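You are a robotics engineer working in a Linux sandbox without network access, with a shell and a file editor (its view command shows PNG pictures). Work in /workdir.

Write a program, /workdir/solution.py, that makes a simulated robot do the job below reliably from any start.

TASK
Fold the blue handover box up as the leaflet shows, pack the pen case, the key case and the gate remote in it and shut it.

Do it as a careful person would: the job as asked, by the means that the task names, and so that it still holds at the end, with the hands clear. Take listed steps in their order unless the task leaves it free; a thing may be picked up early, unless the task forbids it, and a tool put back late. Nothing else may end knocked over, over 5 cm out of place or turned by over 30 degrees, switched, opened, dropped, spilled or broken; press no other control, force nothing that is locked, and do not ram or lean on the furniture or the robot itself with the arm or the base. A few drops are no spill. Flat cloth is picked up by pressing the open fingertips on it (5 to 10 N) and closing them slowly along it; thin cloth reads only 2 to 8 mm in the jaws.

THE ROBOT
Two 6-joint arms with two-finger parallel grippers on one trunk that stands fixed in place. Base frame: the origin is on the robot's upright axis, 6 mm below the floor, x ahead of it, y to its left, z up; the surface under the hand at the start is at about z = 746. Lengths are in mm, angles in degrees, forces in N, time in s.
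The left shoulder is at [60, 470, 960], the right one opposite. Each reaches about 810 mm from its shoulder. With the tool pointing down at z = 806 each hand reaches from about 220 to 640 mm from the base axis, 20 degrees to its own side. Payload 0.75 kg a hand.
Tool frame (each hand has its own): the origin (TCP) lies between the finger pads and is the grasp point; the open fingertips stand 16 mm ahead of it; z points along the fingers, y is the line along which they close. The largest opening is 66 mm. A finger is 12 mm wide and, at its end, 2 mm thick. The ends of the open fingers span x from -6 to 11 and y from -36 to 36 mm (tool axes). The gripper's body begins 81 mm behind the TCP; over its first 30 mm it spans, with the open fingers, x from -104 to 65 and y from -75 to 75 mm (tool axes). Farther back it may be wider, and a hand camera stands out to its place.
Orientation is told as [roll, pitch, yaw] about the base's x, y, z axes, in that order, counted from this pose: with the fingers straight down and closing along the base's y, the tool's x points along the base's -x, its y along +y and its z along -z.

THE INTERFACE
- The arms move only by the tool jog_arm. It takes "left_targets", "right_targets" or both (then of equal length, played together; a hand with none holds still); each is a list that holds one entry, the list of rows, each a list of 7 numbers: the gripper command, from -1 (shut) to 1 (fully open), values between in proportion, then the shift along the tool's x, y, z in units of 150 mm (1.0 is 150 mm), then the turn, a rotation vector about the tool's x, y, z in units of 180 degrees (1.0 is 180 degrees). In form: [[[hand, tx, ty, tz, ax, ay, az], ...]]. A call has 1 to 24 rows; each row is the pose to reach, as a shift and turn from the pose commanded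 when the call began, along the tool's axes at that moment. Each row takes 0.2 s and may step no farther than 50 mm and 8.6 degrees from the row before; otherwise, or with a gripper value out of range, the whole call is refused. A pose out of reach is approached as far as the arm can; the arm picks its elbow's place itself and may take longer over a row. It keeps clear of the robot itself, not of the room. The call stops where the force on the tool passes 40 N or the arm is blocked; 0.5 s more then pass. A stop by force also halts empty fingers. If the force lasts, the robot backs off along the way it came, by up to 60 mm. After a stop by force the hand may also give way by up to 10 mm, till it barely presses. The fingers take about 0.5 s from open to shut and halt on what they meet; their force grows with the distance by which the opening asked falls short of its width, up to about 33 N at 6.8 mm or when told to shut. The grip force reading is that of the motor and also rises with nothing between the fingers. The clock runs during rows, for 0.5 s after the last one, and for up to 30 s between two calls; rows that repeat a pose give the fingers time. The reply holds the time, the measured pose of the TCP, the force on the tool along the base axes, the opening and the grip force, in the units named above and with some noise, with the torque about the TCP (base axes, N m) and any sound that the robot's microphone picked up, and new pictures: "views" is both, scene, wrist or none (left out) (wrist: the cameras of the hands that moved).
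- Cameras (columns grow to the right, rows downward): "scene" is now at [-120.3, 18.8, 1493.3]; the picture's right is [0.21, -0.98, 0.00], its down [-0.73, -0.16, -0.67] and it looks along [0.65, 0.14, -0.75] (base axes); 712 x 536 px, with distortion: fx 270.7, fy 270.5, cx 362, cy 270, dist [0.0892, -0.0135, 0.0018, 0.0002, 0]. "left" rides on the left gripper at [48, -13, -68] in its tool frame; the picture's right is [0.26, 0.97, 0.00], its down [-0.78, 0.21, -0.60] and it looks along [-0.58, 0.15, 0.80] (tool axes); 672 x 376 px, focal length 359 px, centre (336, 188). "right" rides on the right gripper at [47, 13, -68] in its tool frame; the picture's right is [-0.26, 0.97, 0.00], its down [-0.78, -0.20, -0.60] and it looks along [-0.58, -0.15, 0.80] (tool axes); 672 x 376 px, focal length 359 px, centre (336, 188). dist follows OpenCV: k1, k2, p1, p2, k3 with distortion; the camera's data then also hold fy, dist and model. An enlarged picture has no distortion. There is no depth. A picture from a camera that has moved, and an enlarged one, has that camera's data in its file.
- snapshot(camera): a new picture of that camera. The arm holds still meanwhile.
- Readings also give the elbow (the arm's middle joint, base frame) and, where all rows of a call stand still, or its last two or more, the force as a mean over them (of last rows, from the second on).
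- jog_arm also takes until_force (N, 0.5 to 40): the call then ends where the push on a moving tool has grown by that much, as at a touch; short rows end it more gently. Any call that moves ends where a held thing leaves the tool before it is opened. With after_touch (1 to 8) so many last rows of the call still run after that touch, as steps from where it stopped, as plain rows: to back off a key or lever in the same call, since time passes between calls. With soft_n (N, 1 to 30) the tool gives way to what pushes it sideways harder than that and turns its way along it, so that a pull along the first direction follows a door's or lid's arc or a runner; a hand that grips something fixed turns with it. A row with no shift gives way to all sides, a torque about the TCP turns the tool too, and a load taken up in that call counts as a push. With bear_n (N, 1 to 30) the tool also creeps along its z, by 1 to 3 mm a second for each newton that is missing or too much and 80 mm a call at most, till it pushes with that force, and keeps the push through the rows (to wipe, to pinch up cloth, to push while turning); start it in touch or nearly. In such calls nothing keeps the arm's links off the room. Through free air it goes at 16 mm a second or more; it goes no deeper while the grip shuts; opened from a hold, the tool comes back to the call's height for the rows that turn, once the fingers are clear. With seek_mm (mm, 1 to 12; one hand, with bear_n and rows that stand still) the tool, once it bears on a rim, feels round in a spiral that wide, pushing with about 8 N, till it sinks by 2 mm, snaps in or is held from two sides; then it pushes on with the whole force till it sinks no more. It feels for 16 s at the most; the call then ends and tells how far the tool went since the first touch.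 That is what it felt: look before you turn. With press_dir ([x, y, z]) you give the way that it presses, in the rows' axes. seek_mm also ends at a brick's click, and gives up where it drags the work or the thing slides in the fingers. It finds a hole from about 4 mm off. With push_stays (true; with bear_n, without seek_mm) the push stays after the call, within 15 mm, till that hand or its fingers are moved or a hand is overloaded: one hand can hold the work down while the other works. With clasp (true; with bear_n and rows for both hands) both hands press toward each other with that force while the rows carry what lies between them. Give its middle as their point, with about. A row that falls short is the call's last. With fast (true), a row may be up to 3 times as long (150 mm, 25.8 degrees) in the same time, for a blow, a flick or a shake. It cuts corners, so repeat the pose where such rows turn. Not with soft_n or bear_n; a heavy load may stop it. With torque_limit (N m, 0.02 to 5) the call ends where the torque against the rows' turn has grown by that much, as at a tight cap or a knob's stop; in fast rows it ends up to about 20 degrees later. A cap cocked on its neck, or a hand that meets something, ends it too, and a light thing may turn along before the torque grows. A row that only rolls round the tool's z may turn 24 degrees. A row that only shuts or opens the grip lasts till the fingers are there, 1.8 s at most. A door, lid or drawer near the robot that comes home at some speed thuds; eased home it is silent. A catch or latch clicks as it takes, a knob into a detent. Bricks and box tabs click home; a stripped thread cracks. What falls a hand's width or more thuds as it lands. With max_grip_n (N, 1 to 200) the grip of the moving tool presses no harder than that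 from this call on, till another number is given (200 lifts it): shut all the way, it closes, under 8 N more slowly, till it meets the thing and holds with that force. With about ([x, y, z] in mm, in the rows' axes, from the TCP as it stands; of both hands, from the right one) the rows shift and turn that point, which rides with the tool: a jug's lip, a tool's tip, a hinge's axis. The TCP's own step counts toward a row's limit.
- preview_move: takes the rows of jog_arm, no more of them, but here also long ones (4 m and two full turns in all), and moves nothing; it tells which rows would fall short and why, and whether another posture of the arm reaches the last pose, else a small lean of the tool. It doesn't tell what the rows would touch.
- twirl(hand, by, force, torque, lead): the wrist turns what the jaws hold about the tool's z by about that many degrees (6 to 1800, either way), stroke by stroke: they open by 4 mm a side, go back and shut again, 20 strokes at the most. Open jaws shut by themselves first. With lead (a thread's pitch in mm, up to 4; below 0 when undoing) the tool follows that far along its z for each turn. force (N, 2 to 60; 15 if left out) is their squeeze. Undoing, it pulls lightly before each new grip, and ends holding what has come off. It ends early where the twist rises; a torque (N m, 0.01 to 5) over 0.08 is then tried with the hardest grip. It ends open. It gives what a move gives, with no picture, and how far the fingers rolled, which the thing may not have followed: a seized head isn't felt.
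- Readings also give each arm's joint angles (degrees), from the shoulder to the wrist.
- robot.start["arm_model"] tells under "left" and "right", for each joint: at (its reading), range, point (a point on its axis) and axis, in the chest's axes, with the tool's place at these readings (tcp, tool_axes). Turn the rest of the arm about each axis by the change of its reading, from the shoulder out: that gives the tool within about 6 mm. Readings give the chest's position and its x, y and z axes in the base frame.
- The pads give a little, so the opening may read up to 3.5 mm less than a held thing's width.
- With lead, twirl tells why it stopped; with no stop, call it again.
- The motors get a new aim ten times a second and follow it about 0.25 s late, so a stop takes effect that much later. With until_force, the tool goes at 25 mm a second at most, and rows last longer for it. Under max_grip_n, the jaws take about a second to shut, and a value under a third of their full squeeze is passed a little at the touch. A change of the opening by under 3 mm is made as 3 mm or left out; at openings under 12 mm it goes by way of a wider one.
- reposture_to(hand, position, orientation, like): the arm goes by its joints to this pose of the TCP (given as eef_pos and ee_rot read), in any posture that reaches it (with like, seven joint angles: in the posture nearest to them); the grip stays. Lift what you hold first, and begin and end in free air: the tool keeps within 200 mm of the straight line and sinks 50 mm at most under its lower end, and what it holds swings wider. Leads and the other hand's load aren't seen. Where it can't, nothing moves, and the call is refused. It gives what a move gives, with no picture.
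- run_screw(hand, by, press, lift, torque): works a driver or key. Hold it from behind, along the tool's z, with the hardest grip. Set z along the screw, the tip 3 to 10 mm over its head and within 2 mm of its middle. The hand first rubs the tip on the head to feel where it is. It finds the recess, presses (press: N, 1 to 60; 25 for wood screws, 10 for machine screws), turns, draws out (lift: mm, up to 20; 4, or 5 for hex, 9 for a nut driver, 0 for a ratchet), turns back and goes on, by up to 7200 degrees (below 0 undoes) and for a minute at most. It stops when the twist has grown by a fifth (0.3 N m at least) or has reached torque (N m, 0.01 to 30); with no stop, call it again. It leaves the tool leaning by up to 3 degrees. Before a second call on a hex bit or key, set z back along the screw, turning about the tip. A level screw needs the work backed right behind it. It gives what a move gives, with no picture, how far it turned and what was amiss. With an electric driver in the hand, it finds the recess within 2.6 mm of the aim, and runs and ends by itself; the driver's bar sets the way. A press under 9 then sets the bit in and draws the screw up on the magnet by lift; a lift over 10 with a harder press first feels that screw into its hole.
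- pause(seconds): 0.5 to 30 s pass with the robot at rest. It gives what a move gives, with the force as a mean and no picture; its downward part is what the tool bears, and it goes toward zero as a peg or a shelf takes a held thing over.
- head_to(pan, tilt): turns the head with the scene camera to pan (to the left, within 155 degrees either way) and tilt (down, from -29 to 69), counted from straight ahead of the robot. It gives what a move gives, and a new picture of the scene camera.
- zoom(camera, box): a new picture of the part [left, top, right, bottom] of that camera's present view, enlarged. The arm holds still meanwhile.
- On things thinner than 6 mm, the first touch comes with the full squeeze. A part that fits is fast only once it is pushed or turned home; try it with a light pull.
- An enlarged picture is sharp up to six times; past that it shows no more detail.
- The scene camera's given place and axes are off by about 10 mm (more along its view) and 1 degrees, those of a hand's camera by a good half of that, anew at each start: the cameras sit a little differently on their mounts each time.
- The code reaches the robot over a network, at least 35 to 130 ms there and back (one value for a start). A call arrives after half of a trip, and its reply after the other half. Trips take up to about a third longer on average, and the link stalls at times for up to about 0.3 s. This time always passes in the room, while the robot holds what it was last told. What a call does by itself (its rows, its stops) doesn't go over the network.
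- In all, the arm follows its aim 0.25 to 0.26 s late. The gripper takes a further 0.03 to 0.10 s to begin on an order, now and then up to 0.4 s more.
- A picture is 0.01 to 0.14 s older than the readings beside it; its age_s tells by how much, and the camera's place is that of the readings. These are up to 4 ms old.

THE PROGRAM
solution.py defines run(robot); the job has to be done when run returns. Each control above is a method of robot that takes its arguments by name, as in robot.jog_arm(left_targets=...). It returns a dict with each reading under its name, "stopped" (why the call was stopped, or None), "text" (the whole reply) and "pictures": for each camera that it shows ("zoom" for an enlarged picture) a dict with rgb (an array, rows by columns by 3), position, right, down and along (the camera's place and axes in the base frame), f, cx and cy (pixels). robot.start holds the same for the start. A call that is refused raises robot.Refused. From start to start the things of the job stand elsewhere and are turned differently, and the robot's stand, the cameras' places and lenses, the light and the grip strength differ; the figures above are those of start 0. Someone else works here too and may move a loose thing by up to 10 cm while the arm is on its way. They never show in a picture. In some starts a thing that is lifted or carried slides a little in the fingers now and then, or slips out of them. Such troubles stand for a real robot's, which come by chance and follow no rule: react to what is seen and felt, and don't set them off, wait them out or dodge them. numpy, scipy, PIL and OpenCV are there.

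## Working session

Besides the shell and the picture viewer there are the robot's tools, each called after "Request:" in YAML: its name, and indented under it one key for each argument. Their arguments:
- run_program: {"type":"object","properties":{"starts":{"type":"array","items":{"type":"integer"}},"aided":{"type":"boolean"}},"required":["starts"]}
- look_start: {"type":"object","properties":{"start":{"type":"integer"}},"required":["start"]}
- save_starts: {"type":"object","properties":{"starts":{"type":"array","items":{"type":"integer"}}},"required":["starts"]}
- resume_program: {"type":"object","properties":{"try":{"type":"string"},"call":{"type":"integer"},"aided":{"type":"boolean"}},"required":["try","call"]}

Start 0 reads:
clock: 0.0
left_eef_pos: [318.7, 153.3, 1041.3]
left_ee_rot: [0.7, 0.5, -0.2]
left_contact_force: [-0.3, 1.1, -0.3]
left_torque: [0.03, 0.03, -0.02]
left_opening: 66.0
left_finger_force: 0.1
left_joint angles: [50.8, 10.2, 0.0, 80.4, 0.0, 90.2, 50.5]
left_elbow: [131.0, 383.1, 1245.0]
right_eef_pos: [320.4, -147.0, 1012.5]
right_ee_rot: [-0.7, 0.5, 0.2]
right_contact_force: [-0.4, -0.2, 0.1]
right_torque: [0.04, -0.02, -0.03]
right_opening: 66.0
right_finger_force: 0.0
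right_joint angles: [51.1, 11.8, 0.0, 83.9, 0.0, 85.3, 50.8]
right_elbow: [135.1, -376.8, 1241.8]
chest position: [-0.0, -0.0, 960.0]
chest axes: [[1.0, 0.0, 0.0], [0.0, 1.0, 0.0], [0.0, 0.0, 1.0]]
head pan, tilt: [12.2, 48.2]
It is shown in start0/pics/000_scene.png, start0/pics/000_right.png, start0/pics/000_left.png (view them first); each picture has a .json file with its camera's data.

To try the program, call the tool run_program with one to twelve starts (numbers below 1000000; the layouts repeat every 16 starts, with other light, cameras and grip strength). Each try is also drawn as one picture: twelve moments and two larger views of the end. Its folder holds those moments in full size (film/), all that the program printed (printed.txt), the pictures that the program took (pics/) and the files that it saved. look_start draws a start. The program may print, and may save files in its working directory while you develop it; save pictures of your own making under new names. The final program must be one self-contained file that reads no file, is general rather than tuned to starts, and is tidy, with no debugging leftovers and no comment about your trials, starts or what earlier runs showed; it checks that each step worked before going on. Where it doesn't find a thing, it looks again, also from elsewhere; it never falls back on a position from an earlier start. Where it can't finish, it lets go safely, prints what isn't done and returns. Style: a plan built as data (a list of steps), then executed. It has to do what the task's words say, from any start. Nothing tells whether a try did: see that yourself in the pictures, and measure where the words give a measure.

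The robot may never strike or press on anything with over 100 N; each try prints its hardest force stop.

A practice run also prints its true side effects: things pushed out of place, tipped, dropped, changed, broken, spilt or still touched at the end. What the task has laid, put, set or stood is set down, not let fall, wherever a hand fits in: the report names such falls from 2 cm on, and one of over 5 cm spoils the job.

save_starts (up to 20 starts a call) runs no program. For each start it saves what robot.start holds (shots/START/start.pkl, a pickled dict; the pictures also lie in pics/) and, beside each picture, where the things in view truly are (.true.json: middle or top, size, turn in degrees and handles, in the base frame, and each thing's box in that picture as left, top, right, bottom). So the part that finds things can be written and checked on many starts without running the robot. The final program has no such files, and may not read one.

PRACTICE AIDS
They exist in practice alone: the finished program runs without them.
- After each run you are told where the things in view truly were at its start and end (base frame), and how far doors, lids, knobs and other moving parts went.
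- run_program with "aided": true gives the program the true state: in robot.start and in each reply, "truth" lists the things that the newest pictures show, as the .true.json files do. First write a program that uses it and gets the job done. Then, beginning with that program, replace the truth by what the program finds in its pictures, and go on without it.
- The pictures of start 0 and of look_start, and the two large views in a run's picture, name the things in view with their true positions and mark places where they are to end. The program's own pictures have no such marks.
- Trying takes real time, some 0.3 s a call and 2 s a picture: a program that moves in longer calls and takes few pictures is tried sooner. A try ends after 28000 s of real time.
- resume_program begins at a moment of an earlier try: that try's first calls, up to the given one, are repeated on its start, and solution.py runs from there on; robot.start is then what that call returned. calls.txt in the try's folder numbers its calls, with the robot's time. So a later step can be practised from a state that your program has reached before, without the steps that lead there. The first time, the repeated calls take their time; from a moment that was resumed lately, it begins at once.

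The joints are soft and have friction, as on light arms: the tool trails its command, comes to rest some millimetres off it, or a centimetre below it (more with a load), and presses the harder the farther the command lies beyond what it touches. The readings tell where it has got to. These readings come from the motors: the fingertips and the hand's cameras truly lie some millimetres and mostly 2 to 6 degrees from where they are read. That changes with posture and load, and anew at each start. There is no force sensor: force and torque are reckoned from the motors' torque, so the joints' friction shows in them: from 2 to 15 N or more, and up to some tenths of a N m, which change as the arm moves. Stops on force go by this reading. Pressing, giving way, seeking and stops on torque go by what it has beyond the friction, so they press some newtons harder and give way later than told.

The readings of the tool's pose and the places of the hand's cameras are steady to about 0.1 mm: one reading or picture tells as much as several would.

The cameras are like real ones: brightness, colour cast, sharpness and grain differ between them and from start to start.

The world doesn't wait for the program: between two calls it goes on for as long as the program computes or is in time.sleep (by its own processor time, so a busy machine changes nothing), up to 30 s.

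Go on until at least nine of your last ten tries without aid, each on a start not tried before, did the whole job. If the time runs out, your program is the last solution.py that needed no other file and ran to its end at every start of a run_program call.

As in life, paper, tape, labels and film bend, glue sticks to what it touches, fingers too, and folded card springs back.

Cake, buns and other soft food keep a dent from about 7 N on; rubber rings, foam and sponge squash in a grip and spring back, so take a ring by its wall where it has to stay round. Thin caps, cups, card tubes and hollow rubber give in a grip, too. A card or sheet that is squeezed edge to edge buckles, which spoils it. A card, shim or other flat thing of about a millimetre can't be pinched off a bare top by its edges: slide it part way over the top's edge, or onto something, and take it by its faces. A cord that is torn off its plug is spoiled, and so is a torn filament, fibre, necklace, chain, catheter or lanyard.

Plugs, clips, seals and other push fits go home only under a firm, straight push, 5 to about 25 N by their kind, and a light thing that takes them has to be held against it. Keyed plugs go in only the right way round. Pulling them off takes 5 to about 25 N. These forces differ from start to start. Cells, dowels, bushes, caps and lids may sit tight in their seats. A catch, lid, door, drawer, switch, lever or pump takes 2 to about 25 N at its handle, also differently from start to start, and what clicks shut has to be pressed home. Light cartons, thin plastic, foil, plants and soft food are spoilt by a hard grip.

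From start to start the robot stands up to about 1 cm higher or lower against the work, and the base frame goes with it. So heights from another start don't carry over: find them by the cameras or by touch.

```bash
cd /workdir; ls -laR . | head -50; cat start0/pics/*.json; nproc; free -g; python3 -V
```

```text
.:
total 16
drwxr-xr-x  4 agent agent 4096 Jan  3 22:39 .
drwxr-xr-x 22 root  root  4096 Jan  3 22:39 ..
drwxr-xr-x  2 agent agent 4096 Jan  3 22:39 pics
drwxr-xr-x  3 agent agent 4096 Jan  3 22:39 start0

./pics:
total 8
drwxr-xr-x 2 agent agent 4096 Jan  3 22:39 .
drwxr-xr-x 4 agent agent 4096 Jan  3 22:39 ..

./start0:
total 12
drwxr-xr-x 3 agent agent 4096 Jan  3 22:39 .
drwxr-xr-x 4 agent agent 4096 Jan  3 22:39 ..
drwxr-xr-x 2 agent agent 4096 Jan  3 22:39 pics

./start0/pics:
total 1224
drwxr-xr-x 2 agent agent   4096 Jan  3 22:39 .
drwxr-xr-x 3 agent agent   4096 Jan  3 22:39 ..
-rw-r--r-- 1 agent agent    196 Jan  1  1970 000_left.json
-rw-r--r-- 1 agent agent 385978 Jan  1  1970 000_left.png
-rw-r--r-- 1 agent agent    198 Jan  1  1970 000_right.json
-rw-r--r-- 1 agent agent 296609 Jan  1  1970 000_right.png
-rw-r--r-- 1 agent agent    273 Jan  1  1970 000_scene.json
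-rw-r--r-- 1 agent agent 541740 Jan  1  1970 000_scene.png
{"position": [271.7, 140.0, 1109.7], "right": [-0.2519, 0.9677, 0.0134], "down": [0.7799, 0.1948, 0.5948], "along": [0.5729, 0.1602, -0.8037], "f": 359.1, "cx": 336.0, "cy": 188.0, "age_s": 0.097}{"position": [272.9, -133.5, 1081.8], "right": [0.2518, 0.9677, -0.0141], "down": [0.7807, -0.1944, 0.5939], "along": [0.572, -0.1605, -0.8045], "f": 359.1, "cx": 336.0, "cy": 188.0, "age_s": 0.099}{"position": [-120.3, 18.8, 1493.3], "right": [0.2118, -0.9773, 0.0], "down": [-0.7282, -0.1578, -0.667], "along": [0.6519, 0.1413, -0.7451], "f": 270.7, "cx": 362.0, "cy": 270.0, "fy": 270.5, "dist": [0.0892, -0.0135, 0.0018, 0.0002, 0], "model": "radial", "age_s": 0.097}2
               total        used        free      shared  buff/cache   available
Mem:               3           0           3           0           0           3
Swap:              0           0           0
Python 3.13.15
```

View /workdir/start0/pics/000_scene.png

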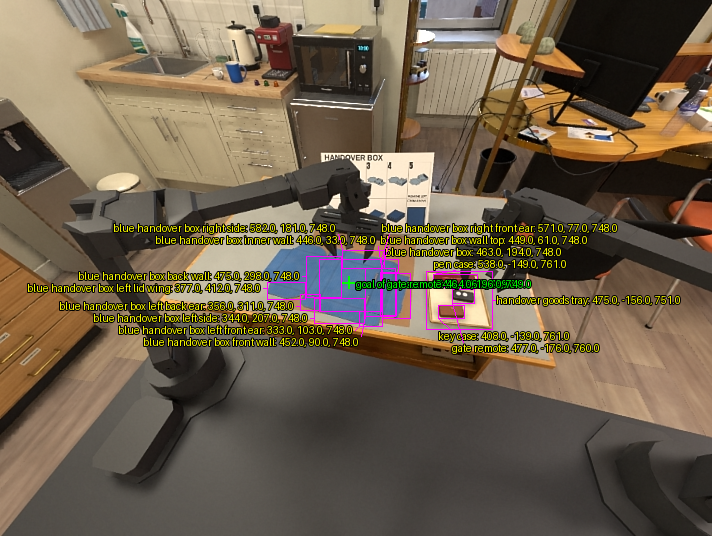

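View /workdir/start0/pics/000_right.png

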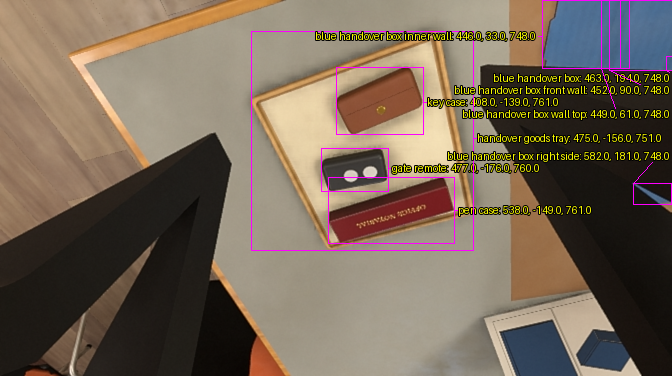

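View /workdir/start0/pics/000_left.png

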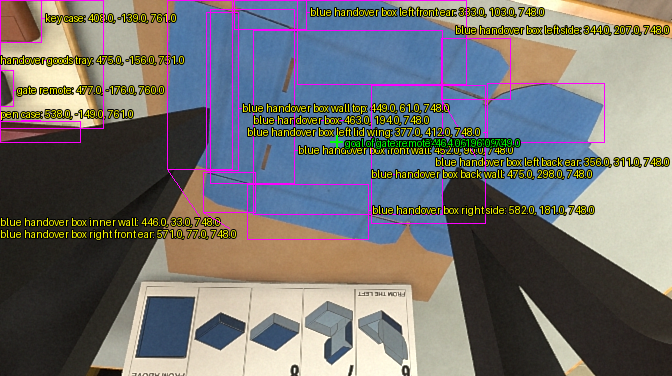

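Request:
save_starts:
  starts: [0,1,2,3,4,5,6,7,8,9,10,11,12,13,14,15]

```text
shots/0: start.pkl, pics/000_scene.true.json, pics/000_right.true.json, pics/000_left.true.json
shots/1: start.pkl, pics/000_scene.true.json, pics/000_right.true.json, pics/000_left.true.json
shots/2: start.pkl, pics/000_scene.true.json, pics/000_right.true.json, pics/000_left.true.json
shots/3: start.pkl, pics/000_scene.true.json, pics/000_right.true.json, pics/000_left.true.json
shots/4: start.pkl, pics/000_scene.true.json, pics/000_right.true.json, pics/000_left.true.json
shots/5: start.pkl, pics/000_scene.true.json, pics/000_right.true.json, pics/000_left.true.json
shots/6: start.pkl, pics/000_scene.true.json, pics/000_right.true.json, pics/000_left.true.json
shots/7: start.pkl, pics/000_scene.true.json, pics/000_right.true.json, pics/000_left.true.json
shots/8: start.pkl, pics/000_scene.true.json, pics/000_right.true.json, pics/000_left.true.json
shots/9: start.pkl, pics/000_scene.true.json, pics/000_right.true.json, pics/000_left.true.json
shots/10: start.pkl, pics/000_scene.true.json, pics/000_right.true.json, pics/000_left.true.json
shots/11: start.pkl, pics/000_scene.true.json, pics/000_right.true.json, pics/000_left.true.json
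shots/12: start.pkl, pics/000_scene.true.json, pics/000_right.true.json, pics/000_left.true.json
shots/13: start.pkl, pics/000_scene.true.json, pics/000_right.true.json, pics/000_left.true.json
shots/14: start.pkl, pics/000_scene.true.json, pics/000_right.true.json, pics/000_left.true.json
shots/15: start.pkl, pics/000_scene.true.json, pics/000_right.true.json, pics/000_left.true.json
```

```bash
cd /workdir; ls -R shots/0; python3 -c "
import pickle,json
s=pickle.load(open('shots/0/start.pkl','rb'))
for k,v in s.items():
    if k=='pictures':
        for c,p in v.items(): print(c,{a:(b.shape if a=='rgb' else b) for a,b in p.items()})
    else: print(k,':',v)
for t in json.load(open('shots/0/pics/000_scene.true.json')): print(t)
"; cat shots/0/pics/000_scene.true.json | head -c 5000; pip list 2>/dev/null
```

```text
shots/0:
pics
start.pkl

shots/0/pics:
000_left.json
000_left.png
000_left.true.json
000_right.json
000_right.png
000_right.true.json
000_scene.json
000_scene.png
000_scene.true.json
stopped : None
text : clock: 0.0
left_eef_pos: [318.7, 153.3, 1041.3]
left_ee_rot: [0.7, 0.5, -0.2]
left_contact_force: [-0.3, 1.1, -0.3]
left_torque: [0.03, 0.03, -0.02]
left_opening: 66.0
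left_finger_force: 0.1
left_joint angles: [50.8, 10.2, 0.0, 80.4, 0.0, 90.2, 50.5]
left_elbow: [131.0, 383.1, 1245.0]
right_eef_pos: [320.4, -147.0, 1012.5]
right_ee_rot: [-0.7, 0.5, 0.2]
right_contact_force: [-0.4, -0.2, 0.1]
right_torque: [0.04, -0.02, -0.03]
right_opening: 66.0
right_finger_force: 0.0
right_joint angles: [51.1, 11.8, 0.0, 83.9, 0.0, 85.3, 50.8]
right_elbow: [135.1, -376.8, 1241.8]
chest position: [-0.0, -0.0, 960.0]
chest axes: [[1.0, 0.0, 0.0], [0.0, 1.0, 0.0], [0.0, 0.0, 1.0]]
head pan, tilt: [12.2, 48.2]
clock : 0.0
left_eef_pos : [318.7, 153.3, 1041.3]
left_ee_rot : [0.7, 0.5, -0.2]
left_contact_force : [-0.3, 1.1, -0.3]
left_torque : [0.03, 0.03, -0.02]
left_opening : 66.0
left_finger_force : 0.1
left_joint angles : [50.8, 10.2, 0.0, 80.4, 0.0, 90.2, 50.5]
left_elbow : [131.0, 383.1, 1245.0]
right_eef_pos : [320.4, -147.0, 1012.5]
right_ee_rot : [-0.7, 0.5, 0.2]
right_contact_force : [-0.4, -0.2, 0.1]
right_torque : [0.04, -0.02, -0.03]
right_opening : 66.0
right_finger_force : 0.0
right_joint angles : [51.1, 11.8, 0.0, 83.9, 0.0, 85.3, 50.8]
right_elbow : [135.1, -376.8, 1241.8]
chest position : [-0.0, -0.0, 960.0]
chest axes : [[1.0, 0.0, 0.0], [0.0, 1.0, 0.0], [0.0, 0.0, 1.0]]
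head pan, tilt : [12.2, 48.2]
scene {'position': array([-120.3,   18.8, 1493.3]), 'right': array([ 0.2118, -0.9773,  0.    ]), 'down': array([-0.7282, -0.1578, -0.667 ]), 'along': array([ 0.6519,  0.1413, -0.7451]), 'f': 270.7, 'cx': 362.0, 'cy': 270.0, 'fy': 270.5, 'dist': array([ 0.0892, -0.0135,  0.0018,  0.0002,  0.    ]), 'model': 'radial', 'age_s': 0.097, 'rgb': (536, 712, 3)}
right {'position': array([ 272.9, -133.5, 1081.8]), 'right': array([ 0.2518,  0.9677, -0.0141]), 'down': array([ 0.7807, -0.1944,  0.5939]), 'along': array([ 0.572 , -0.1605, -0.8045]), 'f': 359.1, 'cx': 336.0, 'cy': 188.0, 'age_s': 0.099, 'rgb': (376, 672, 3)}
left {'position': array([ 271.7,  140. , 1109.7]), 'right': array([-0.2519,  0.9677,  0.0134]), 'down': array([0.7799, 0.1948, 0.5948]), 'along': array([ 0.5729,  0.1602, -0.8037]), 'f': 359.1, 'cx': 336.0, 'cy': 188.0, 'age_s': 0.097, 'rgb': (376, 672, 3)}
arm_model : {'left': {'at': [50.81, 10.23, 0.0, 80.43, -0.05, 90.19, 50.54], 'range': [[-175.0, 175.0], [-104.0, 70.0], [0.0, 0.0], [2.0, 178.0], [-175.0, 175.0], [-105.0, 126.0], [-175.0, 175.0]], 'point': [[60.0, 470.0, -48.0], [60.0, 470.0, 0.0], [60.0, 470.0, 0.0], [130.7, 383.3, 284.6], [257.1, 228.3, 282.3], [320.3, 150.8, 281.2], [319.4, 152.1, 176.4]], 'axis': [[0.0, 0.0, -1.0], [0.775, 0.632, 0.0], [0.0, 0.0, 0.0], [0.775, 0.632, 0.0], [-0.6319, 0.775, 0.0116], [0.775, 0.6319, 0.0009], [0.0087, -0.0121, 0.9999]], 'slides': [False, False, False, False, False, False, False], 'tcp': [318.6, 153.2, 81.4], 'tool_axes': [[-1.0, 0.0038, 0.008], [0.0039, 0.9999, 0.012], [-0.0079, 0.0121, -0.9999]]}, 'right': {'at': [51.13, 11.76, 0.0, 83.86, -0.02, 85.31, 50.84], 'range': [[-175.0, 175.0], [-104.0, 70.0], [0.0, 0.0], [2.0, 178.0], [-175.0, 175.0], [-105.0, 126.0], [-175.0, 175.0]],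 'point': [[60.0, -470.0, -48.1], [60.0, -470.0, 0.0], [60.0, -470.0, 0.0], [135.0, -377.0, 281.6], [259.9, -222.0, 262.0], [322.3, -144.5, 252.2], [321.3, -145.9, 147.4]], 'axis': [[0.0, 0.0, 1.0], [-0.7786, 0.6275, 0.0], [0.0, 0.0, 0.0], [-0.7786, 0.6275, 0.0], [0.6245, 0.7748, -0.098], [-0.7786, 0.6275, -0.0004], [-0.0099, -0.0129, -0.9999]], 'slides': [False, False, False, False, False, False, False], 'tcp': [320.4, -147.1, 52.5], 'tool_axes': [[-0.9999, -0.0043, 0.0091], [-0.0045, 0.9999, -0.0129], [-0.0091, -0.0129, -0.9999]]}}
time_s
things
{"time_s": 0.0, "things": [{"name": "blue handover box", "centre": [463.0, 194.0, 748.0], "size": [188.0, 158.0, 3.0], "yaw": -6.0, "tilt": 0, "foot_top_z": [746.0, 749.0], "box": [319, 259, 381, 311]}, {"name": "pen case", "centre": [538.0, -149.0, 761.0], "size": [135.0, 36.0, 20.0], "yaw": -81.0, "tilt": 0, "foot_top_z": [751.0, 771.0], "box": [433, 274, 477, 287]}, {"name": "blue handover box inside", "top": [464.0, 196.0, 749.0], "size": [161.0, 121.0], "yaw": -6.0}, {"name": "key case", "centre": [408.0, -139.0, 761.0], "size": [74.0, 38.0, 20.0], "yaw": -78.0, "tilt": 0, "foot_top_z": [751.0, 771.0], "box": [438, 305, 464, 318]}, {"name": "gate remote", "centre": [477.0, -176.0, 760.0], "size": [66.0, 36.0, 18.0], "yaw": -90.0, "tilt": 0, "foot_top_z": [751.0, 769.0], "box": [452, 289, 474, 303]}, {"name": "blue handover box left front ear", "centre": [333.0, 103.0, 748.0], "handles": [[341.0, 79.0, 748.0]], "moves": "turns", "axis": [-0.99, 0.11, 0.0], "pivot": [336.0, 132.0, 748.0], "now": -0.0, "shut_open": [90.0, 0.0], "box": [359, 311, 382, 326]}, {"name": "blue handover box left side", "centre": [344.0, 207.0, 748.0], "moves": "turns", "axis": [0.11, 0.99, 0.0], "pivot": [370.0, 204.0, 748.0], "now": 0.0, "shut_open":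 [90.0, 0.0], "box": [314, 298, 364, 323]}, {"name": "handover goods tray", "centre": [475.0, -156.0, 751.0], "size": [180.0, 210.0, 10.0], "yaw": -83.0, "tilt": 0, "foot_top_z": [746.0, 756.0], "box": [426, 271, 492, 329]}, {"name": "blue handover box front wall", "centre": [452.0, 90.0, 748.0], "moves": "turns", "axis": [-0.99, 0.11, 0.0], "pivot": [455.0, 116.0, 748.0], "now": -0.0, "shut_open": [90.0, 0.0], "box": [365, 268, 395, 316]}, {"name": "blue handover box wall top", "centre": [449.0, 61.0, 748.0], "moves": "turns", "axis": [-0.99, 0.11, 0.0], "pivot": [449.0, 65.0, 748.0], "now": -0.0, "shut_open": [90.0, 0.0], "box": [380, 273, 396, 315]}, {"name": "blue handover box left back ear", "centre": [356.0, 311.0, 748.0], "handles": [[368.0, 332.0, 748.0]], "moves": "turns", "axis": [0.99, -0.11, 0.0], "pivot": [352.0, 282.0, 748.0], "now": 0.0, "shut_open": [90.0, 0.0], "box": [300, 294, 320, 310]}, {"name": "blue handover box inner wall", "centre": [446.0, 33.0, 748.0], "handles": [[444.0, 16.0, 748.0]], "moves": "turns", "axis": [-0.99, 0.11, 0.0], "pivot": [449.0, 58.0, 748.0], "now": -0.0, "shut_open": [90.0, 0.0], "box": [382, 273, 410, 318]}, {"name": "blue handover box back wall", "centre": [475.0, 298.0, 748.0], "moves": "turns", "axis": [0.99, -0.11, 0.0], "pivot": [472.0, 273.0, 748.0], "now": -0.0, "shut_open": [90.0, 0.0], "box": [306, 256, 341, 297]}, {"name": "blue handover box right front ear", "centre": [571.0, 77.0, 748.0], "handles": [[564.0, 55.0, 748.0]], "moves": "turns", "axis": [-0.99, 0.11, 0.0], "pivot": [575.0, 106.0, 748.0], "now": -0.0, "shut_open": [90.0, 0.0], "box": [381, 259, 398, 272]}, {"name": "blue handover box right side", "centre": [582.0, 181.0, 748.0], "moves": "turns", "axis": [-0.11, -0.99, 0.0], "pivot": [557.0, 184.0, 748.0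], "now": 0.0, "shut_open": [90.0, 0.0], "box": [342, 250, 384, 268]}, {"name": "blue handover box left lid wing", "centre": [377.0, 412.0, 748.0], "handles": [[363.0, 426.0, 748.0]], "moves": "turns", "axis": [0.11, 0.99, 0.0], "pivot": [397.0, 407.0, 748.0], "now": 0.0, "shut_open": [90.0, 0.0], "box": [267, 282, 305, 299]}]}
```

```bash
cd /workdir; python3 -c "
import json
for s in range(16):
    d={}
    for c in ['scene','left','right']:
        for t in json.load(open(f'shots/{s}/pics/000_{c}.true.json'))['things']: d[t['name']]=t
    print('---',s)
    for n,t in d.items():
        if s in (0,1) or 'size' in t:
            t=dict(t);t.pop('box',None);print(t)
"; python3 -c "import mujoco" ; python3 -c "import matplotlib"; python3 -c "import cv2,scipy,numpy;print(cv2.__version__,scipy.__version__,numpy.__version__)"
python3 -c "
from PIL import Image
W=Image.new('RGB',(4*480,4*300))
for s in range(16):
    im=Image.open(f'/workdir/shots/{s}/pics/000_scene.png').crop((190,140,550,365)).resize((480,300),Image.LANCZOS)
    W.paste(im,((s%4)*480,(s//4)*300))
W.save('/workdir/pics/all_scene.png')
"
```

```text
--- 0
{'name': 'blue handover box', 'centre': [463.0, 194.0, 748.0], 'size': [188.0, 158.0, 3.0], 'yaw': -6.0, 'tilt': 0, 'foot_top_z': [746.0, 749.0]}
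{'name': 'pen case', 'centre': [538.0, -149.0, 761.0], 'size': [135.0, 36.0, 20.0], 'yaw': -81.0, 'tilt': 0, 'foot_top_z': [751.0, 771.0]}
{'name': 'blue handover box inside', 'top': [464.0, 196.0, 749.0], 'size': [161.0, 121.0], 'yaw': -6.0}
{'name': 'key case', 'centre': [408.0, -139.0, 761.0], 'size': [74.0, 38.0, 20.0], 'yaw': -78.0, 'tilt': 0, 'foot_top_z': [751.0, 771.0]}
{'name': 'gate remote', 'centre': [477.0, -176.0, 760.0], 'size': [66.0, 36.0, 18.0], 'yaw': -90.0, 'tilt': 0, 'foot_top_z': [751.0, 769.0]}
{'name': 'blue handover box left front ear', 'centre': [333.0, 103.0, 748.0], 'handles': [[341.0, 79.0, 748.0]], 'moves': 'turns', 'axis': [-0.99, 0.11, 0.0], 'pivot': [336.0, 132.0, 748.0], 'now': -0.0, 'shut_open': [90.0, 0.0]}
{'name': 'blue handover box left side', 'centre': [344.0, 207.0, 748.0], 'moves': 'turns', 'axis': [0.11, 0.99, 0.0], 'pivot': [370.0, 204.0, 748.0], 'now': 0.0, 'shut_open': [90.0, 0.0]}
{'name': 'handover goods tray', 'centre': [475.0, -156.0, 751.0], 'size': [180.0, 210.0, 10.0], 'yaw': -83.0, 'tilt': 0, 'foot_top_z': [746.0, 756.0]}
{'name': 'blue handover box front wall', 'centre': [452.0, 90.0, 748.0], 'moves': 'turns', 'axis': [-0.99, 0.11, 0.0], 'pivot': [455.0, 116.0, 748.0], 'now': -0.0, 'shut_open': [90.0, 0.0]}
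{'name': 'blue handover box wall top', 'centre': [449.0, 61.0, 748.0], 'moves': 'turns', 'axis': [-0.99, 0.11, 0.0], 'pivot': [449.0, 65.0, 748.0], 'now': -0.0, 'shut_open': [90.0, 0.0]}
{'name': 'blue handover box left back ear', 'centre': [356.0, 311.0, 748.0], 'handles': [[368.0, 332.0, 748.0]], 'moves': 'turns', 'axis': [0.99, -0.11, 0.0], 'pivot': [352.0, 282.0, 748.0], 'now': 0.0, 'shut_open': [90.0, 0.0]}
{'name': 'blue handover box inner wall', 'centre': [446.0, 33.0, 748.0], 'handles': [[444.0, 16.0, 748.0]], 'moves': 'turns', 'axis': [-0.99, 0.11, 0.0], 'pivot': [449.0, 58.0, 748.0], 'now': -0.0, 'shut_open': [90.0, 0.0]}
{'name': 'blue handover box back wall', 'centre': [475.0, 298.0, 748.0], 'moves': 'turns', 'axis': [0.99, -0.11, 0.0], 'pivot': [472.0, 273.0, 748.0], 'now': -0.0, 'shut_open': [90.0, 0.0]}
{'name': 'blue handover box right front ear', 'centre': [571.0, 77.0, 748.0], 'handles': [[564.0, 55.0, 748.0]], 'moves': 'turns', 'axis': [-0.99, 0.11, 0.0], 'pivot': [575.0, 106.0, 748.0], 'now': -0.0, 'shut_open': [90.0, 0.0]}
{'name': 'blue handover box right side', 'centre': [582.0, 181.0, 748.0], 'moves': 'turns', 'axis': [-0.11, -0.99, 0.0], 'pivot': [557.0, 184.0, 748.0], 'now': 0.0, 'shut_open': [90.0, 0.0]}
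{'name': 'blue handover box left lid wing', 'centre': [377.0, 412.0, 748.0], 'handles': [[363.0, 426.0, 748.0]], 'moves': 'turns', 'axis': [0.11, 0.99, 0.0], 'pivot': [397.0, 407.0, 748.0], 'now': 0.0, 'shut_open': [90.0, 0.0]}
--- 1
{'name': 'blue handover box', 'centre': [512.0, 216.0, 733.0], 'size': [188.0, 158.0, 3.0], 'yaw': -27.0, 'tilt': 0, 'foot_top_z': [731.0, 734.0]}
{'name': 'pen case', 'centre': [372.0, -117.0, 746.0], 'size': [135.0, 36.0, 20.0], 'yaw': -130.0, 'tilt': 0, 'foot_top_z': [736.0, 756.0]}
{'name': 'blue handover box inside', 'top': [513.0, 217.0, 734.0], 'size': [161.0, 121.0], 'yaw': -27.0}
{'name': 'key case', 'centre': [294.0, -12.0, 746.0], 'size': [74.0, 38.0, 20.0], 'yaw': -127.0, 'tilt': 0, 'foot_top_z': [736.0, 756.0]}
{'name': 'gate remote', 'centre': [311.0, -88.0, 745.0], 'size': [66.0, 36.0, 18.0], 'yaw': -139.0, 'tilt': 0, 'foot_top_z': [736.0, 754.0]}
{'name': 'blue handover box left front ear', 'centre': [357.0, 177.0, 733.0], 'handles': [[356.0, 152.0, 733.0]], 'moves': 'turns', 'axis': [-0.89, 0.46, 0.0], 'pivot': [370.0, 204.0, 733.0], 'now': -0.0, 'shut_open': [90.0, 0.0]}
{'name': 'handover goods tray', 'centre': [325.0, -74.0, 736.0], 'size': [180.0, 210.0, 10.0], 'yaw': -132.0, 'tilt': 0, 'foot_top_z': [731.0, 741.0]}
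{'name': 'blue handover box left side', 'centre': [406.0, 271.0, 733.0], 'moves': 'turns', 'axis': [0.46, 0.89, 0.0], 'pivot': [428.0, 259.0, 733.0], 'now': 0.0, 'shut_open': [90.0, 0.0]}
{'name': 'blue handover box front wall', 'centre': [464.0, 122.0, 733.0], 'moves': 'turns', 'axis': [-0.89, 0.46, 0.0], 'pivot': [476.0, 145.0, 733.0], 'now': -0.0, 'shut_open': [90.0, 0.0]}
{'name': 'blue handover box wall top', 'centre': [450.0, 97.0, 733.0], 'moves': 'turns', 'axis': [-0.89, 0.46, 0.0], 'pivot': [452.0, 100.0, 733.0], 'now': -0.0, 'shut_open': [90.0, 0.0]}
{'name': 'blue handover box inner wall', 'centre': [437.0, 72.0, 733.0], 'handles': [[429.0, 56.0, 733.0]], 'moves': 'turns', 'axis': [-0.89, 0.46, 0.0], 'pivot': [449.0, 94.0, 733.0], 'now': -0.0, 'shut_open': [90.0, 0.0]}
{'name': 'blue handover box left back ear', 'centre': [454.0, 363.0, 733.0], 'handles': [[473.0, 378.0, 733.0]], 'moves': 'turns', 'axis': [0.89, -0.46, 0.0], 'pivot': [440.0, 338.0, 733.0], 'now': 0.0, 'shut_open': [90.0, 0.0]}
{'name': 'blue handover box back wall', 'centre': [560.0, 309.0, 733.0], 'moves': 'turns', 'axis': [0.89, -0.46, 0.0], 'pivot': [548.0, 286.0, 733.0], 'now': -0.0, 'shut_open': [90.0, 0.0]}
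{'name': 'blue handover box right front ear', 'centre': [570.0, 67.0, 733.0], 'handles': [[555.0, 49.0, 733.0]], 'moves': 'turns', 'axis': [-0.89, 0.46, 0.0], 'pivot': [584.0, 93.0, 733.0], 'now': -0.0, 'shut_open': [90.0, 0.0]}
{'name': 'blue handover box right side', 'centre': [618.0, 160.0, 733.0], 'moves': 'turns', 'axis': [-0.46, -0.89, 0.0], 'pivot': [595.0, 172.0, 733.0], 'now': 0.0, 'shut_open': [90.0, 0.0]}
{'name': 'blue handover box left lid wing', 'centre': [511.0, 450.0, 733.0], 'handles': [[502.0, 468.0, 733.0]], 'moves': 'turns', 'axis': [0.46, 0.89, 0.0], 'pivot': [526.0, 438.0, 733.0], 'now': 0.0, 'shut_open': [90.0, 0.0]}
--- 2
{'name': 'blue handover box', 'centre': [410.0, 181.0, 741.0], 'size': [188.0, 158.0, 3.0], 'yaw': 14.0, 'tilt': 0, 'foot_top_z': [740.0, 743.0]}
{'name': 'pen case', 'centre': [421.0, -165.0, 755.0], 'size': [135.0, 36.0, 20.0], 'yaw': -94.0, 'tilt': 0, 'foot_top_z': [745.0, 765.0]}
{'name': 'blue handover box inside', 'top': [409.0, 182.0, 743.0], 'size': [161.0, 121.0], 'yaw': 14.0}
{'name': 'key case', 'centre': [296.0, -127.0, 755.0], 'size': [74.0, 38.0, 20.0], 'yaw': -91.0, 'tilt': 0, 'foot_top_z': [745.0, 765.0]}
{'name': 'gate remote', 'centre': [355.0, -178.0, 754.0], 'size': [66.0, 36.0, 18.0], 'yaw': -103.0, 'tilt': 0, 'foot_top_z': [745.0, 763.0]}
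{'name': 'handover goods tray', 'centre': [357.0, -159.0, 745.0], 'size': [180.0, 210.0, 10.0], 'yaw': -96.0, 'tilt': 0, 'foot_top_z': [740.0, 750.0]}
--- 3
{'name': 'blue handover box', 'centre': [360.0, 173.0, 745.0], 'size': [188.0, 158.0, 3.0], 'yaw': 26.0, 'tilt': 0, 'foot_top_z': [743.0, 746.0]}
{'name': 'pen case', 'centre': [445.0, -178.0, 758.0], 'size': [135.0, 36.0, 20.0], 'yaw': -88.0, 'tilt': 0, 'foot_top_z': [748.0, 768.0]}
{'name': 'blue handover box inside', 'top': [359.0, 174.0, 746.0], 'size': [161.0, 121.0], 'yaw': 26.0}
{'name': 'key case', 'centre': [316.0, -154.0, 758.0], 'size': [74.0, 38.0, 20.0], 'yaw': -85.0, 'tilt': 0, 'foot_top_z': [748.0, 768.0]}
{'name': 'gate remote', 'centre': [381.0, -198.0, 757.0], 'size': [66.0, 36.0, 18.0], 'yaw': -97.0, 'tilt': 0, 'foot_top_z': [748.0, 766.0]}
--- 4
{'name': 'blue handover box', 'centre': [433.0, 88.0, 749.0], 'size': [188.0, 158.0, 3.0], 'yaw': -2.0, 'tilt': 0, 'foot_top_z': [747.0, 750.0]}
{'name': 'pen case', 'centre': [443.0, -246.0, 762.0], 'size': [135.0, 36.0, 20.0], 'yaw': -86.0, 'tilt': 0, 'foot_top_z': [752.0, 772.0]}
{'name': 'blue handover box inside', 'top': [433.0, 89.0, 750.0], 'size': [161.0, 121.0], 'yaw': -2.0}
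{'name': 'key case', 'centre': [314.0, -226.0, 762.0], 'size': [74.0, 38.0, 20.0], 'yaw': -83.0, 'tilt': 0, 'foot_top_z': [752.0, 772.0]}
{'name': 'gate remote', 'centre': [380.0, -268.0, 761.0], 'size': [66.0, 36.0, 18.0], 'yaw': -95.0, 'tilt': 0, 'foot_top_z': [752.0, 770.0]}
{'name': 'handover goods tray', 'centre': [379.0, -248.0, 752.0], 'size': [180.0, 210.0, 10.0], 'yaw': -88.0, 'tilt': 0, 'foot_top_z': [747.0, 757.0]}
--- 5
{'name': 'blue handover box', 'centre': [397.0, 264.0, 740.0], 'size': [188.0, 158.0, 3.0], 'yaw': 8.0, 'tilt': 0, 'foot_top_z': [739.0, 742.0]}
{'name': 'pen case', 'centre': [407.0, -95.0, 754.0], 'size': [135.0, 36.0, 20.0], 'yaw': -84.0, 'tilt': 0, 'foot_top_z': [744.0, 764.0]}
{'name': 'blue handover box inside', 'top': [397.0, 266.0, 742.0], 'size': [161.0, 121.0], 'yaw': 8.0}
{'name': 'key case', 'centre': [278.0, -79.0, 754.0], 'size': [74.0, 38.0, 20.0], 'yaw': -81.0, 'tilt': 0, 'foot_top_z': [744.0, 764.0]}
{'name': 'gate remote', 'centre': [345.0, -119.0, 753.0], 'size': [66.0, 36.0, 18.0], 'yaw': -93.0, 'tilt': 0, 'foot_top_z': [744.0, 762.0]}
{'name': 'handover goods tray', 'centre': [343.0, -99.0, 744.0], 'size': [180.0, 210.0, 10.0], 'yaw': -86.0, 'tilt': 0, 'foot_top_z': [739.0, 749.0]}
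--- 6
{'name': 'blue handover box', 'centre': [450.0, 227.0, 740.0], 'size': [188.0, 158.0, 3.0], 'yaw': 18.0, 'tilt': 0, 'foot_top_z': [738.0, 741.0]}
{'name': 'pen case', 'centre': [474.0, -79.0, 753.0], 'size': [135.0, 36.0, 20.0], 'yaw': -84.0, 'tilt': 0, 'foot_top_z': [743.0, 763.0]}
{'name': 'blue handover box inside', 'top': [449.0, 229.0, 741.0], 'size': [161.0, 121.0], 'yaw': 18.0}
{'name': 'key case', 'centre': [345.0, -62.0, 753.0], 'size': [74.0, 38.0, 20.0], 'yaw': -81.0, 'tilt': 0, 'foot_top_z': [743.0, 763.0]}
{'name': 'gate remote', 'centre': [412.0, -103.0, 752.0], 'size': [66.0, 36.0, 18.0], 'yaw': -93.0, 'tilt': 0, 'foot_top_z': [743.0, 761.0]}
{'name': 'handover goods tray', 'centre': [410.0, -83.0, 743.0], 'size': [180.0, 210.0, 10.0], 'yaw': -86.0, 'tilt': 0, 'foot_top_z': [738.0, 748.0]}
--- 7
{'name': 'blue handover box', 'centre': [399.0, 16.0, 740.0], 'size': [188.0, 158.0, 3.0], 'yaw': 0.0, 'tilt': 0, 'foot_top_z': [739.0, 742.0]}
{'name': 'pen case', 'centre': [455.0, -321.0, 754.0], 'size': [135.0, 36.0, 20.0], 'yaw': -85.0, 'tilt': 0, 'foot_top_z': [744.0, 764.0]}
{'name': 'blue handover box inside', 'top': [399.0, 17.0, 742.0], 'size': [161.0, 121.0], 'yaw': 0.0}
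{'name': 'key case', 'centre': [326.0, -301.0, 754.0], 'size': [74.0, 38.0, 20.0], 'yaw': -82.0, 'tilt': 0, 'foot_top_z': [744.0, 764.0]}
{'name': 'gate remote', 'centre': [392.0, -343.0, 753.0], 'size': [66.0, 36.0, 18.0], 'yaw': -94.0, 'tilt': 0, 'foot_top_z': [744.0, 762.0]}
{'name': 'handover goods tray', 'centre': [391.0, -323.0, 744.0], 'size': [180.0, 210.0, 10.0], 'yaw': -87.0, 'tilt': 0, 'foot_top_z': [739.0, 749.0]}
--- 8
{'name': 'blue handover box', 'centre': [443.0, 264.0, 745.0], 'size': [188.0, 158.0, 3.0], 'yaw': -169.0, 'tilt': 0, 'foot_top_z': [744.0, 747.0]}
{'name': 'pen case', 'centre': [592.0, -143.0, 759.0], 'size': [135.0, 36.0, 20.0], 'yaw': -79.0, 'tilt': 0, 'foot_top_z': [749.0, 769.0]}
{'name': 'blue handover box inside', 'top': [443.0, 263.0, 747.0], 'size': [161.0, 121.0], 'yaw': -169.0}
{'name': 'key case', 'centre': [461.0, -139.0, 759.0], 'size': [74.0, 38.0, 20.0], 'yaw': -76.0, 'tilt': 0, 'foot_top_z': [749.0, 769.0]}
{'name': 'gate remote', 'centre': [532.0, -173.0, 758.0], 'size': [66.0, 36.0, 18.0], 'yaw': -88.0, 'tilt': 0, 'foot_top_z': [749.0, 767.0]}
{'name': 'handover goods tray', 'centre': [528.0, -153.0, 749.0], 'size': [180.0, 210.0, 10.0], 'yaw': -81.0, 'tilt': 0, 'foot_top_z': [744.0, 754.0]}
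--- 9
{'name': 'blue handover box', 'centre': [368.0, 189.0, 741.0], 'size': [188.0, 158.0, 3.0], 'yaw': 13.0, 'tilt': 0, 'foot_top_z': [739.0, 742.0]}
{'name': 'pen case', 'centre': [431.0, -178.0, 754.0], 'size': [135.0, 36.0, 20.0], 'yaw': -95.0, 'tilt': 0, 'foot_top_z': [744.0, 764.0]}
{'name': 'blue handover box inside', 'top': [368.0, 190.0, 742.0], 'size': [161.0, 121.0], 'yaw': 13.0}
{'name': 'key case', 'centre': [306.0, -138.0, 754.0], 'size': [74.0, 38.0, 20.0], 'yaw': -92.0, 'tilt': 0, 'foot_top_z': [744.0, 764.0]}
{'name': 'gate remote', 'centre': [365.0, -191.0, 753.0], 'size': [66.0, 36.0, 18.0], 'yaw': -104.0, 'tilt': 0, 'foot_top_z': [744.0, 762.0]}
{'name': 'handover goods tray', 'centre': [367.0, -171.0, 744.0], 'size': [180.0, 210.0, 10.0], 'yaw': -97.0, 'tilt': 0, 'foot_top_z': [739.0, 749.0]}
--- 10
{'name': 'blue handover box', 'centre': [404.0, 202.0, 734.0], 'size': [188.0, 158.0, 3.0], 'yaw': 51.0, 'tilt': 0, 'foot_top_z': [732.0, 735.0]}
{'name': 'pen case', 'centre': [583.0, -99.0, 747.0], 'size': [135.0, 36.0, 20.0], 'yaw': -70.0, 'tilt': 0, 'foot_top_z': [737.0, 757.0]}
{'name': 'blue handover box inside', 'top': [403.0, 203.0, 735.0], 'size': [161.0, 121.0], 'yaw': 51.0}
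{'name': 'key case', 'centre': [454.0, -114.0, 747.0], 'size': [74.0, 38.0, 20.0], 'yaw': -67.0, 'tilt': 0, 'foot_top_z': [737.0, 757.0]}
{'name': 'gate remote', 'centre': [528.0, -137.0, 746.0], 'size': [66.0, 36.0, 18.0], 'yaw': -79.0, 'tilt': 0, 'foot_top_z': [737.0, 755.0]}
--- 11
{'name': 'blue handover box', 'centre': [479.0, 88.0, 735.0], 'size': [188.0, 158.0, 3.0], 'yaw': 5.0, 'tilt': 0, 'foot_top_z': [733.0, 736.0]}
{'name': 'pen case', 'centre': [532.0, -244.0, 748.0], 'size': [135.0, 36.0, 20.0], 'yaw': -76.0, 'tilt': 0, 'foot_top_z': [738.0, 758.0]}
{'name': 'blue handover box inside', 'top': [479.0, 90.0, 736.0], 'size': [161.0, 121.0], 'yaw': 5.0}
{'name': 'key case', 'centre': [402.0, -246.0, 748.0], 'size': [74.0, 38.0, 20.0], 'yaw': -73.0, 'tilt': 0, 'foot_top_z': [738.0, 758.0]}
{'name': 'gate remote', 'centre': [474.0, -277.0, 747.0], 'size': [66.0, 36.0, 18.0], 'yaw': -85.0, 'tilt': 0, 'foot_top_z': [738.0, 756.0]}
{'name': 'handover goods tray', 'centre': [470.0, -257.0, 738.0], 'size': [180.0, 210.0, 10.0], 'yaw': -78.0, 'tilt': 0, 'foot_top_z': [733.0, 743.0]}
--- 12
{'name': 'blue handover box', 'centre': [351.0, 93.0, 737.0], 'size': [188.0, 158.0, 3.0], 'yaw': 25.0, 'tilt': 0, 'foot_top_z': [736.0, 739.0]}
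{'name': 'pen case', 'centre': [484.0, -251.0, 751.0], 'size': [135.0, 36.0, 20.0], 'yaw': 86.0, 'tilt': 0, 'foot_top_z': [741.0, 761.0]}
{'name': 'blue handover box inside', 'top': [350.0, 95.0, 739.0], 'size': [161.0, 121.0], 'yaw': 25.0}
{'name': 'key case', 'centre': [609.0, -288.0, 751.0], 'size': [74.0, 38.0, 20.0], 'yaw': 89.0, 'tilt': 0, 'foot_top_z': [741.0, 761.0]}
{'name': 'gate remote', 'centre': [550.0, -237.0, 750.0], 'size': [66.0, 36.0, 18.0], 'yaw': 77.0, 'tilt': 0, 'foot_top_z': [741.0, 759.0]}
{'name': 'handover goods tray', 'centre': [548.0, -257.0, 741.0], 'size': [180.0, 210.0, 10.0], 'yaw': 84.0, 'tilt': 0, 'foot_top_z': [736.0, 746.0]}
--- 13
{'name': 'blue handover box', 'centre': [387.0, 195.0, 734.0], 'size': [188.0, 158.0, 3.0], 'yaw': -12.0, 'tilt': 0, 'foot_top_z': [732.0, 735.0]}
{'name': 'pen case', 'centre': [330.0, -173.0, 747.0], 'size': [135.0, 36.0, 20.0], 'yaw': 79.0, 'tilt': 0, 'foot_top_z': [737.0, 757.0]}
{'name': 'blue handover box inside', 'top': [387.0, 196.0, 735.0], 'size': [161.0, 121.0], 'yaw': -12.0}
{'name': 'key case', 'centre': [450.0, -225.0, 747.0], 'size': [74.0, 38.0, 20.0], 'yaw': 82.0, 'tilt': 0, 'foot_top_z': [737.0, 757.0]}
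{'name': 'gate remote', 'centre': [397.0, -167.0, 746.0], 'size': [66.0, 36.0, 18.0], 'yaw': 70.0, 'tilt': 0, 'foot_top_z': [737.0, 755.0]}
{'name': 'handover goods tray', 'centre': [393.0, -187.0, 737.0], 'size': [180.0, 210.0, 10.0], 'yaw': 77.0, 'tilt': 0, 'foot_top_z': [732.0, 742.0]}
--- 14
{'name': 'blue handover box', 'centre': [413.0, 20.0, 748.0], 'size': [188.0, 158.0, 3.0], 'yaw': -37.0, 'tilt': 0, 'foot_top_z': [747.0, 750.0]}
{'name': 'pen case', 'centre': [399.0, -366.0, 762.0], 'size': [135.0, 36.0, 20.0], 'yaw': -100.0, 'tilt': 0, 'foot_top_z': [752.0, 772.0]}
{'name': 'blue handover box inside', 'top': [414.0, 22.0, 750.0], 'size': [161.0, 121.0], 'yaw': -37.0}
{'name': 'key case', 'centre': [278.0, -316.0, 762.0], 'size': [74.0, 38.0, 20.0], 'yaw': -97.0, 'tilt': 0, 'foot_top_z': [752.0, 772.0]}
{'name': 'gate remote', 'centre': [332.0, -373.0, 761.0], 'size': [66.0, 36.0, 18.0], 'yaw': -109.0, 'tilt': 0, 'foot_top_z': [752.0, 770.0]}
{'name': 'handover goods tray', 'centre': [336.0, -353.0, 752.0], 'size': [180.0, 210.0, 10.0], 'yaw': -102.0, 'tilt': 0, 'foot_top_z': [747.0, 757.0]}
--- 15
{'name': 'blue handover box', 'centre': [354.0, 232.0, 742.0], 'size': [188.0, 158.0, 3.0], 'yaw': -18.0, 'tilt': 0, 'foot_top_z': [741.0, 744.0]}
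{'name': 'pen case', 'centre': [461.0, -88.0, 756.0], 'size': [135.0, 36.0, 20.0], 'yaw': -63.0, 'tilt': 0, 'foot_top_z': [746.0, 766.0]}
{'name': 'blue handover box inside', 'top': [355.0, 233.0, 744.0], 'size': [161.0, 121.0], 'yaw': -18.0}
{'name': 'key case', 'centre': [335.0, -120.0, 756.0], 'size': [74.0, 38.0, 20.0], 'yaw': -60.0, 'tilt': 0, 'foot_top_z': [746.0, 766.0]}
{'name': 'gate remote', 'centre': [412.0, -133.0, 755.0], 'size': [66.0, 36.0, 18.0], 'yaw': -72.0, 'tilt': 0, 'foot_top_z': [746.0, 764.0]}
{'name': 'handover box leaflet', 'centre': [684.0, 362.0, 873.0], 'size': [420.0, 193.0, 265.0], 'yaw': -71.0, 'tilt': 0, 'foot_top_z': [741.0, 1006.0]}
4.12.0 1.16.1 2.3.5Traceback (most recent call last):
  File "<string>", line 1, in <module>
    import matplotlib
ModuleNotFoundError: No module named 'matplotlib'
```

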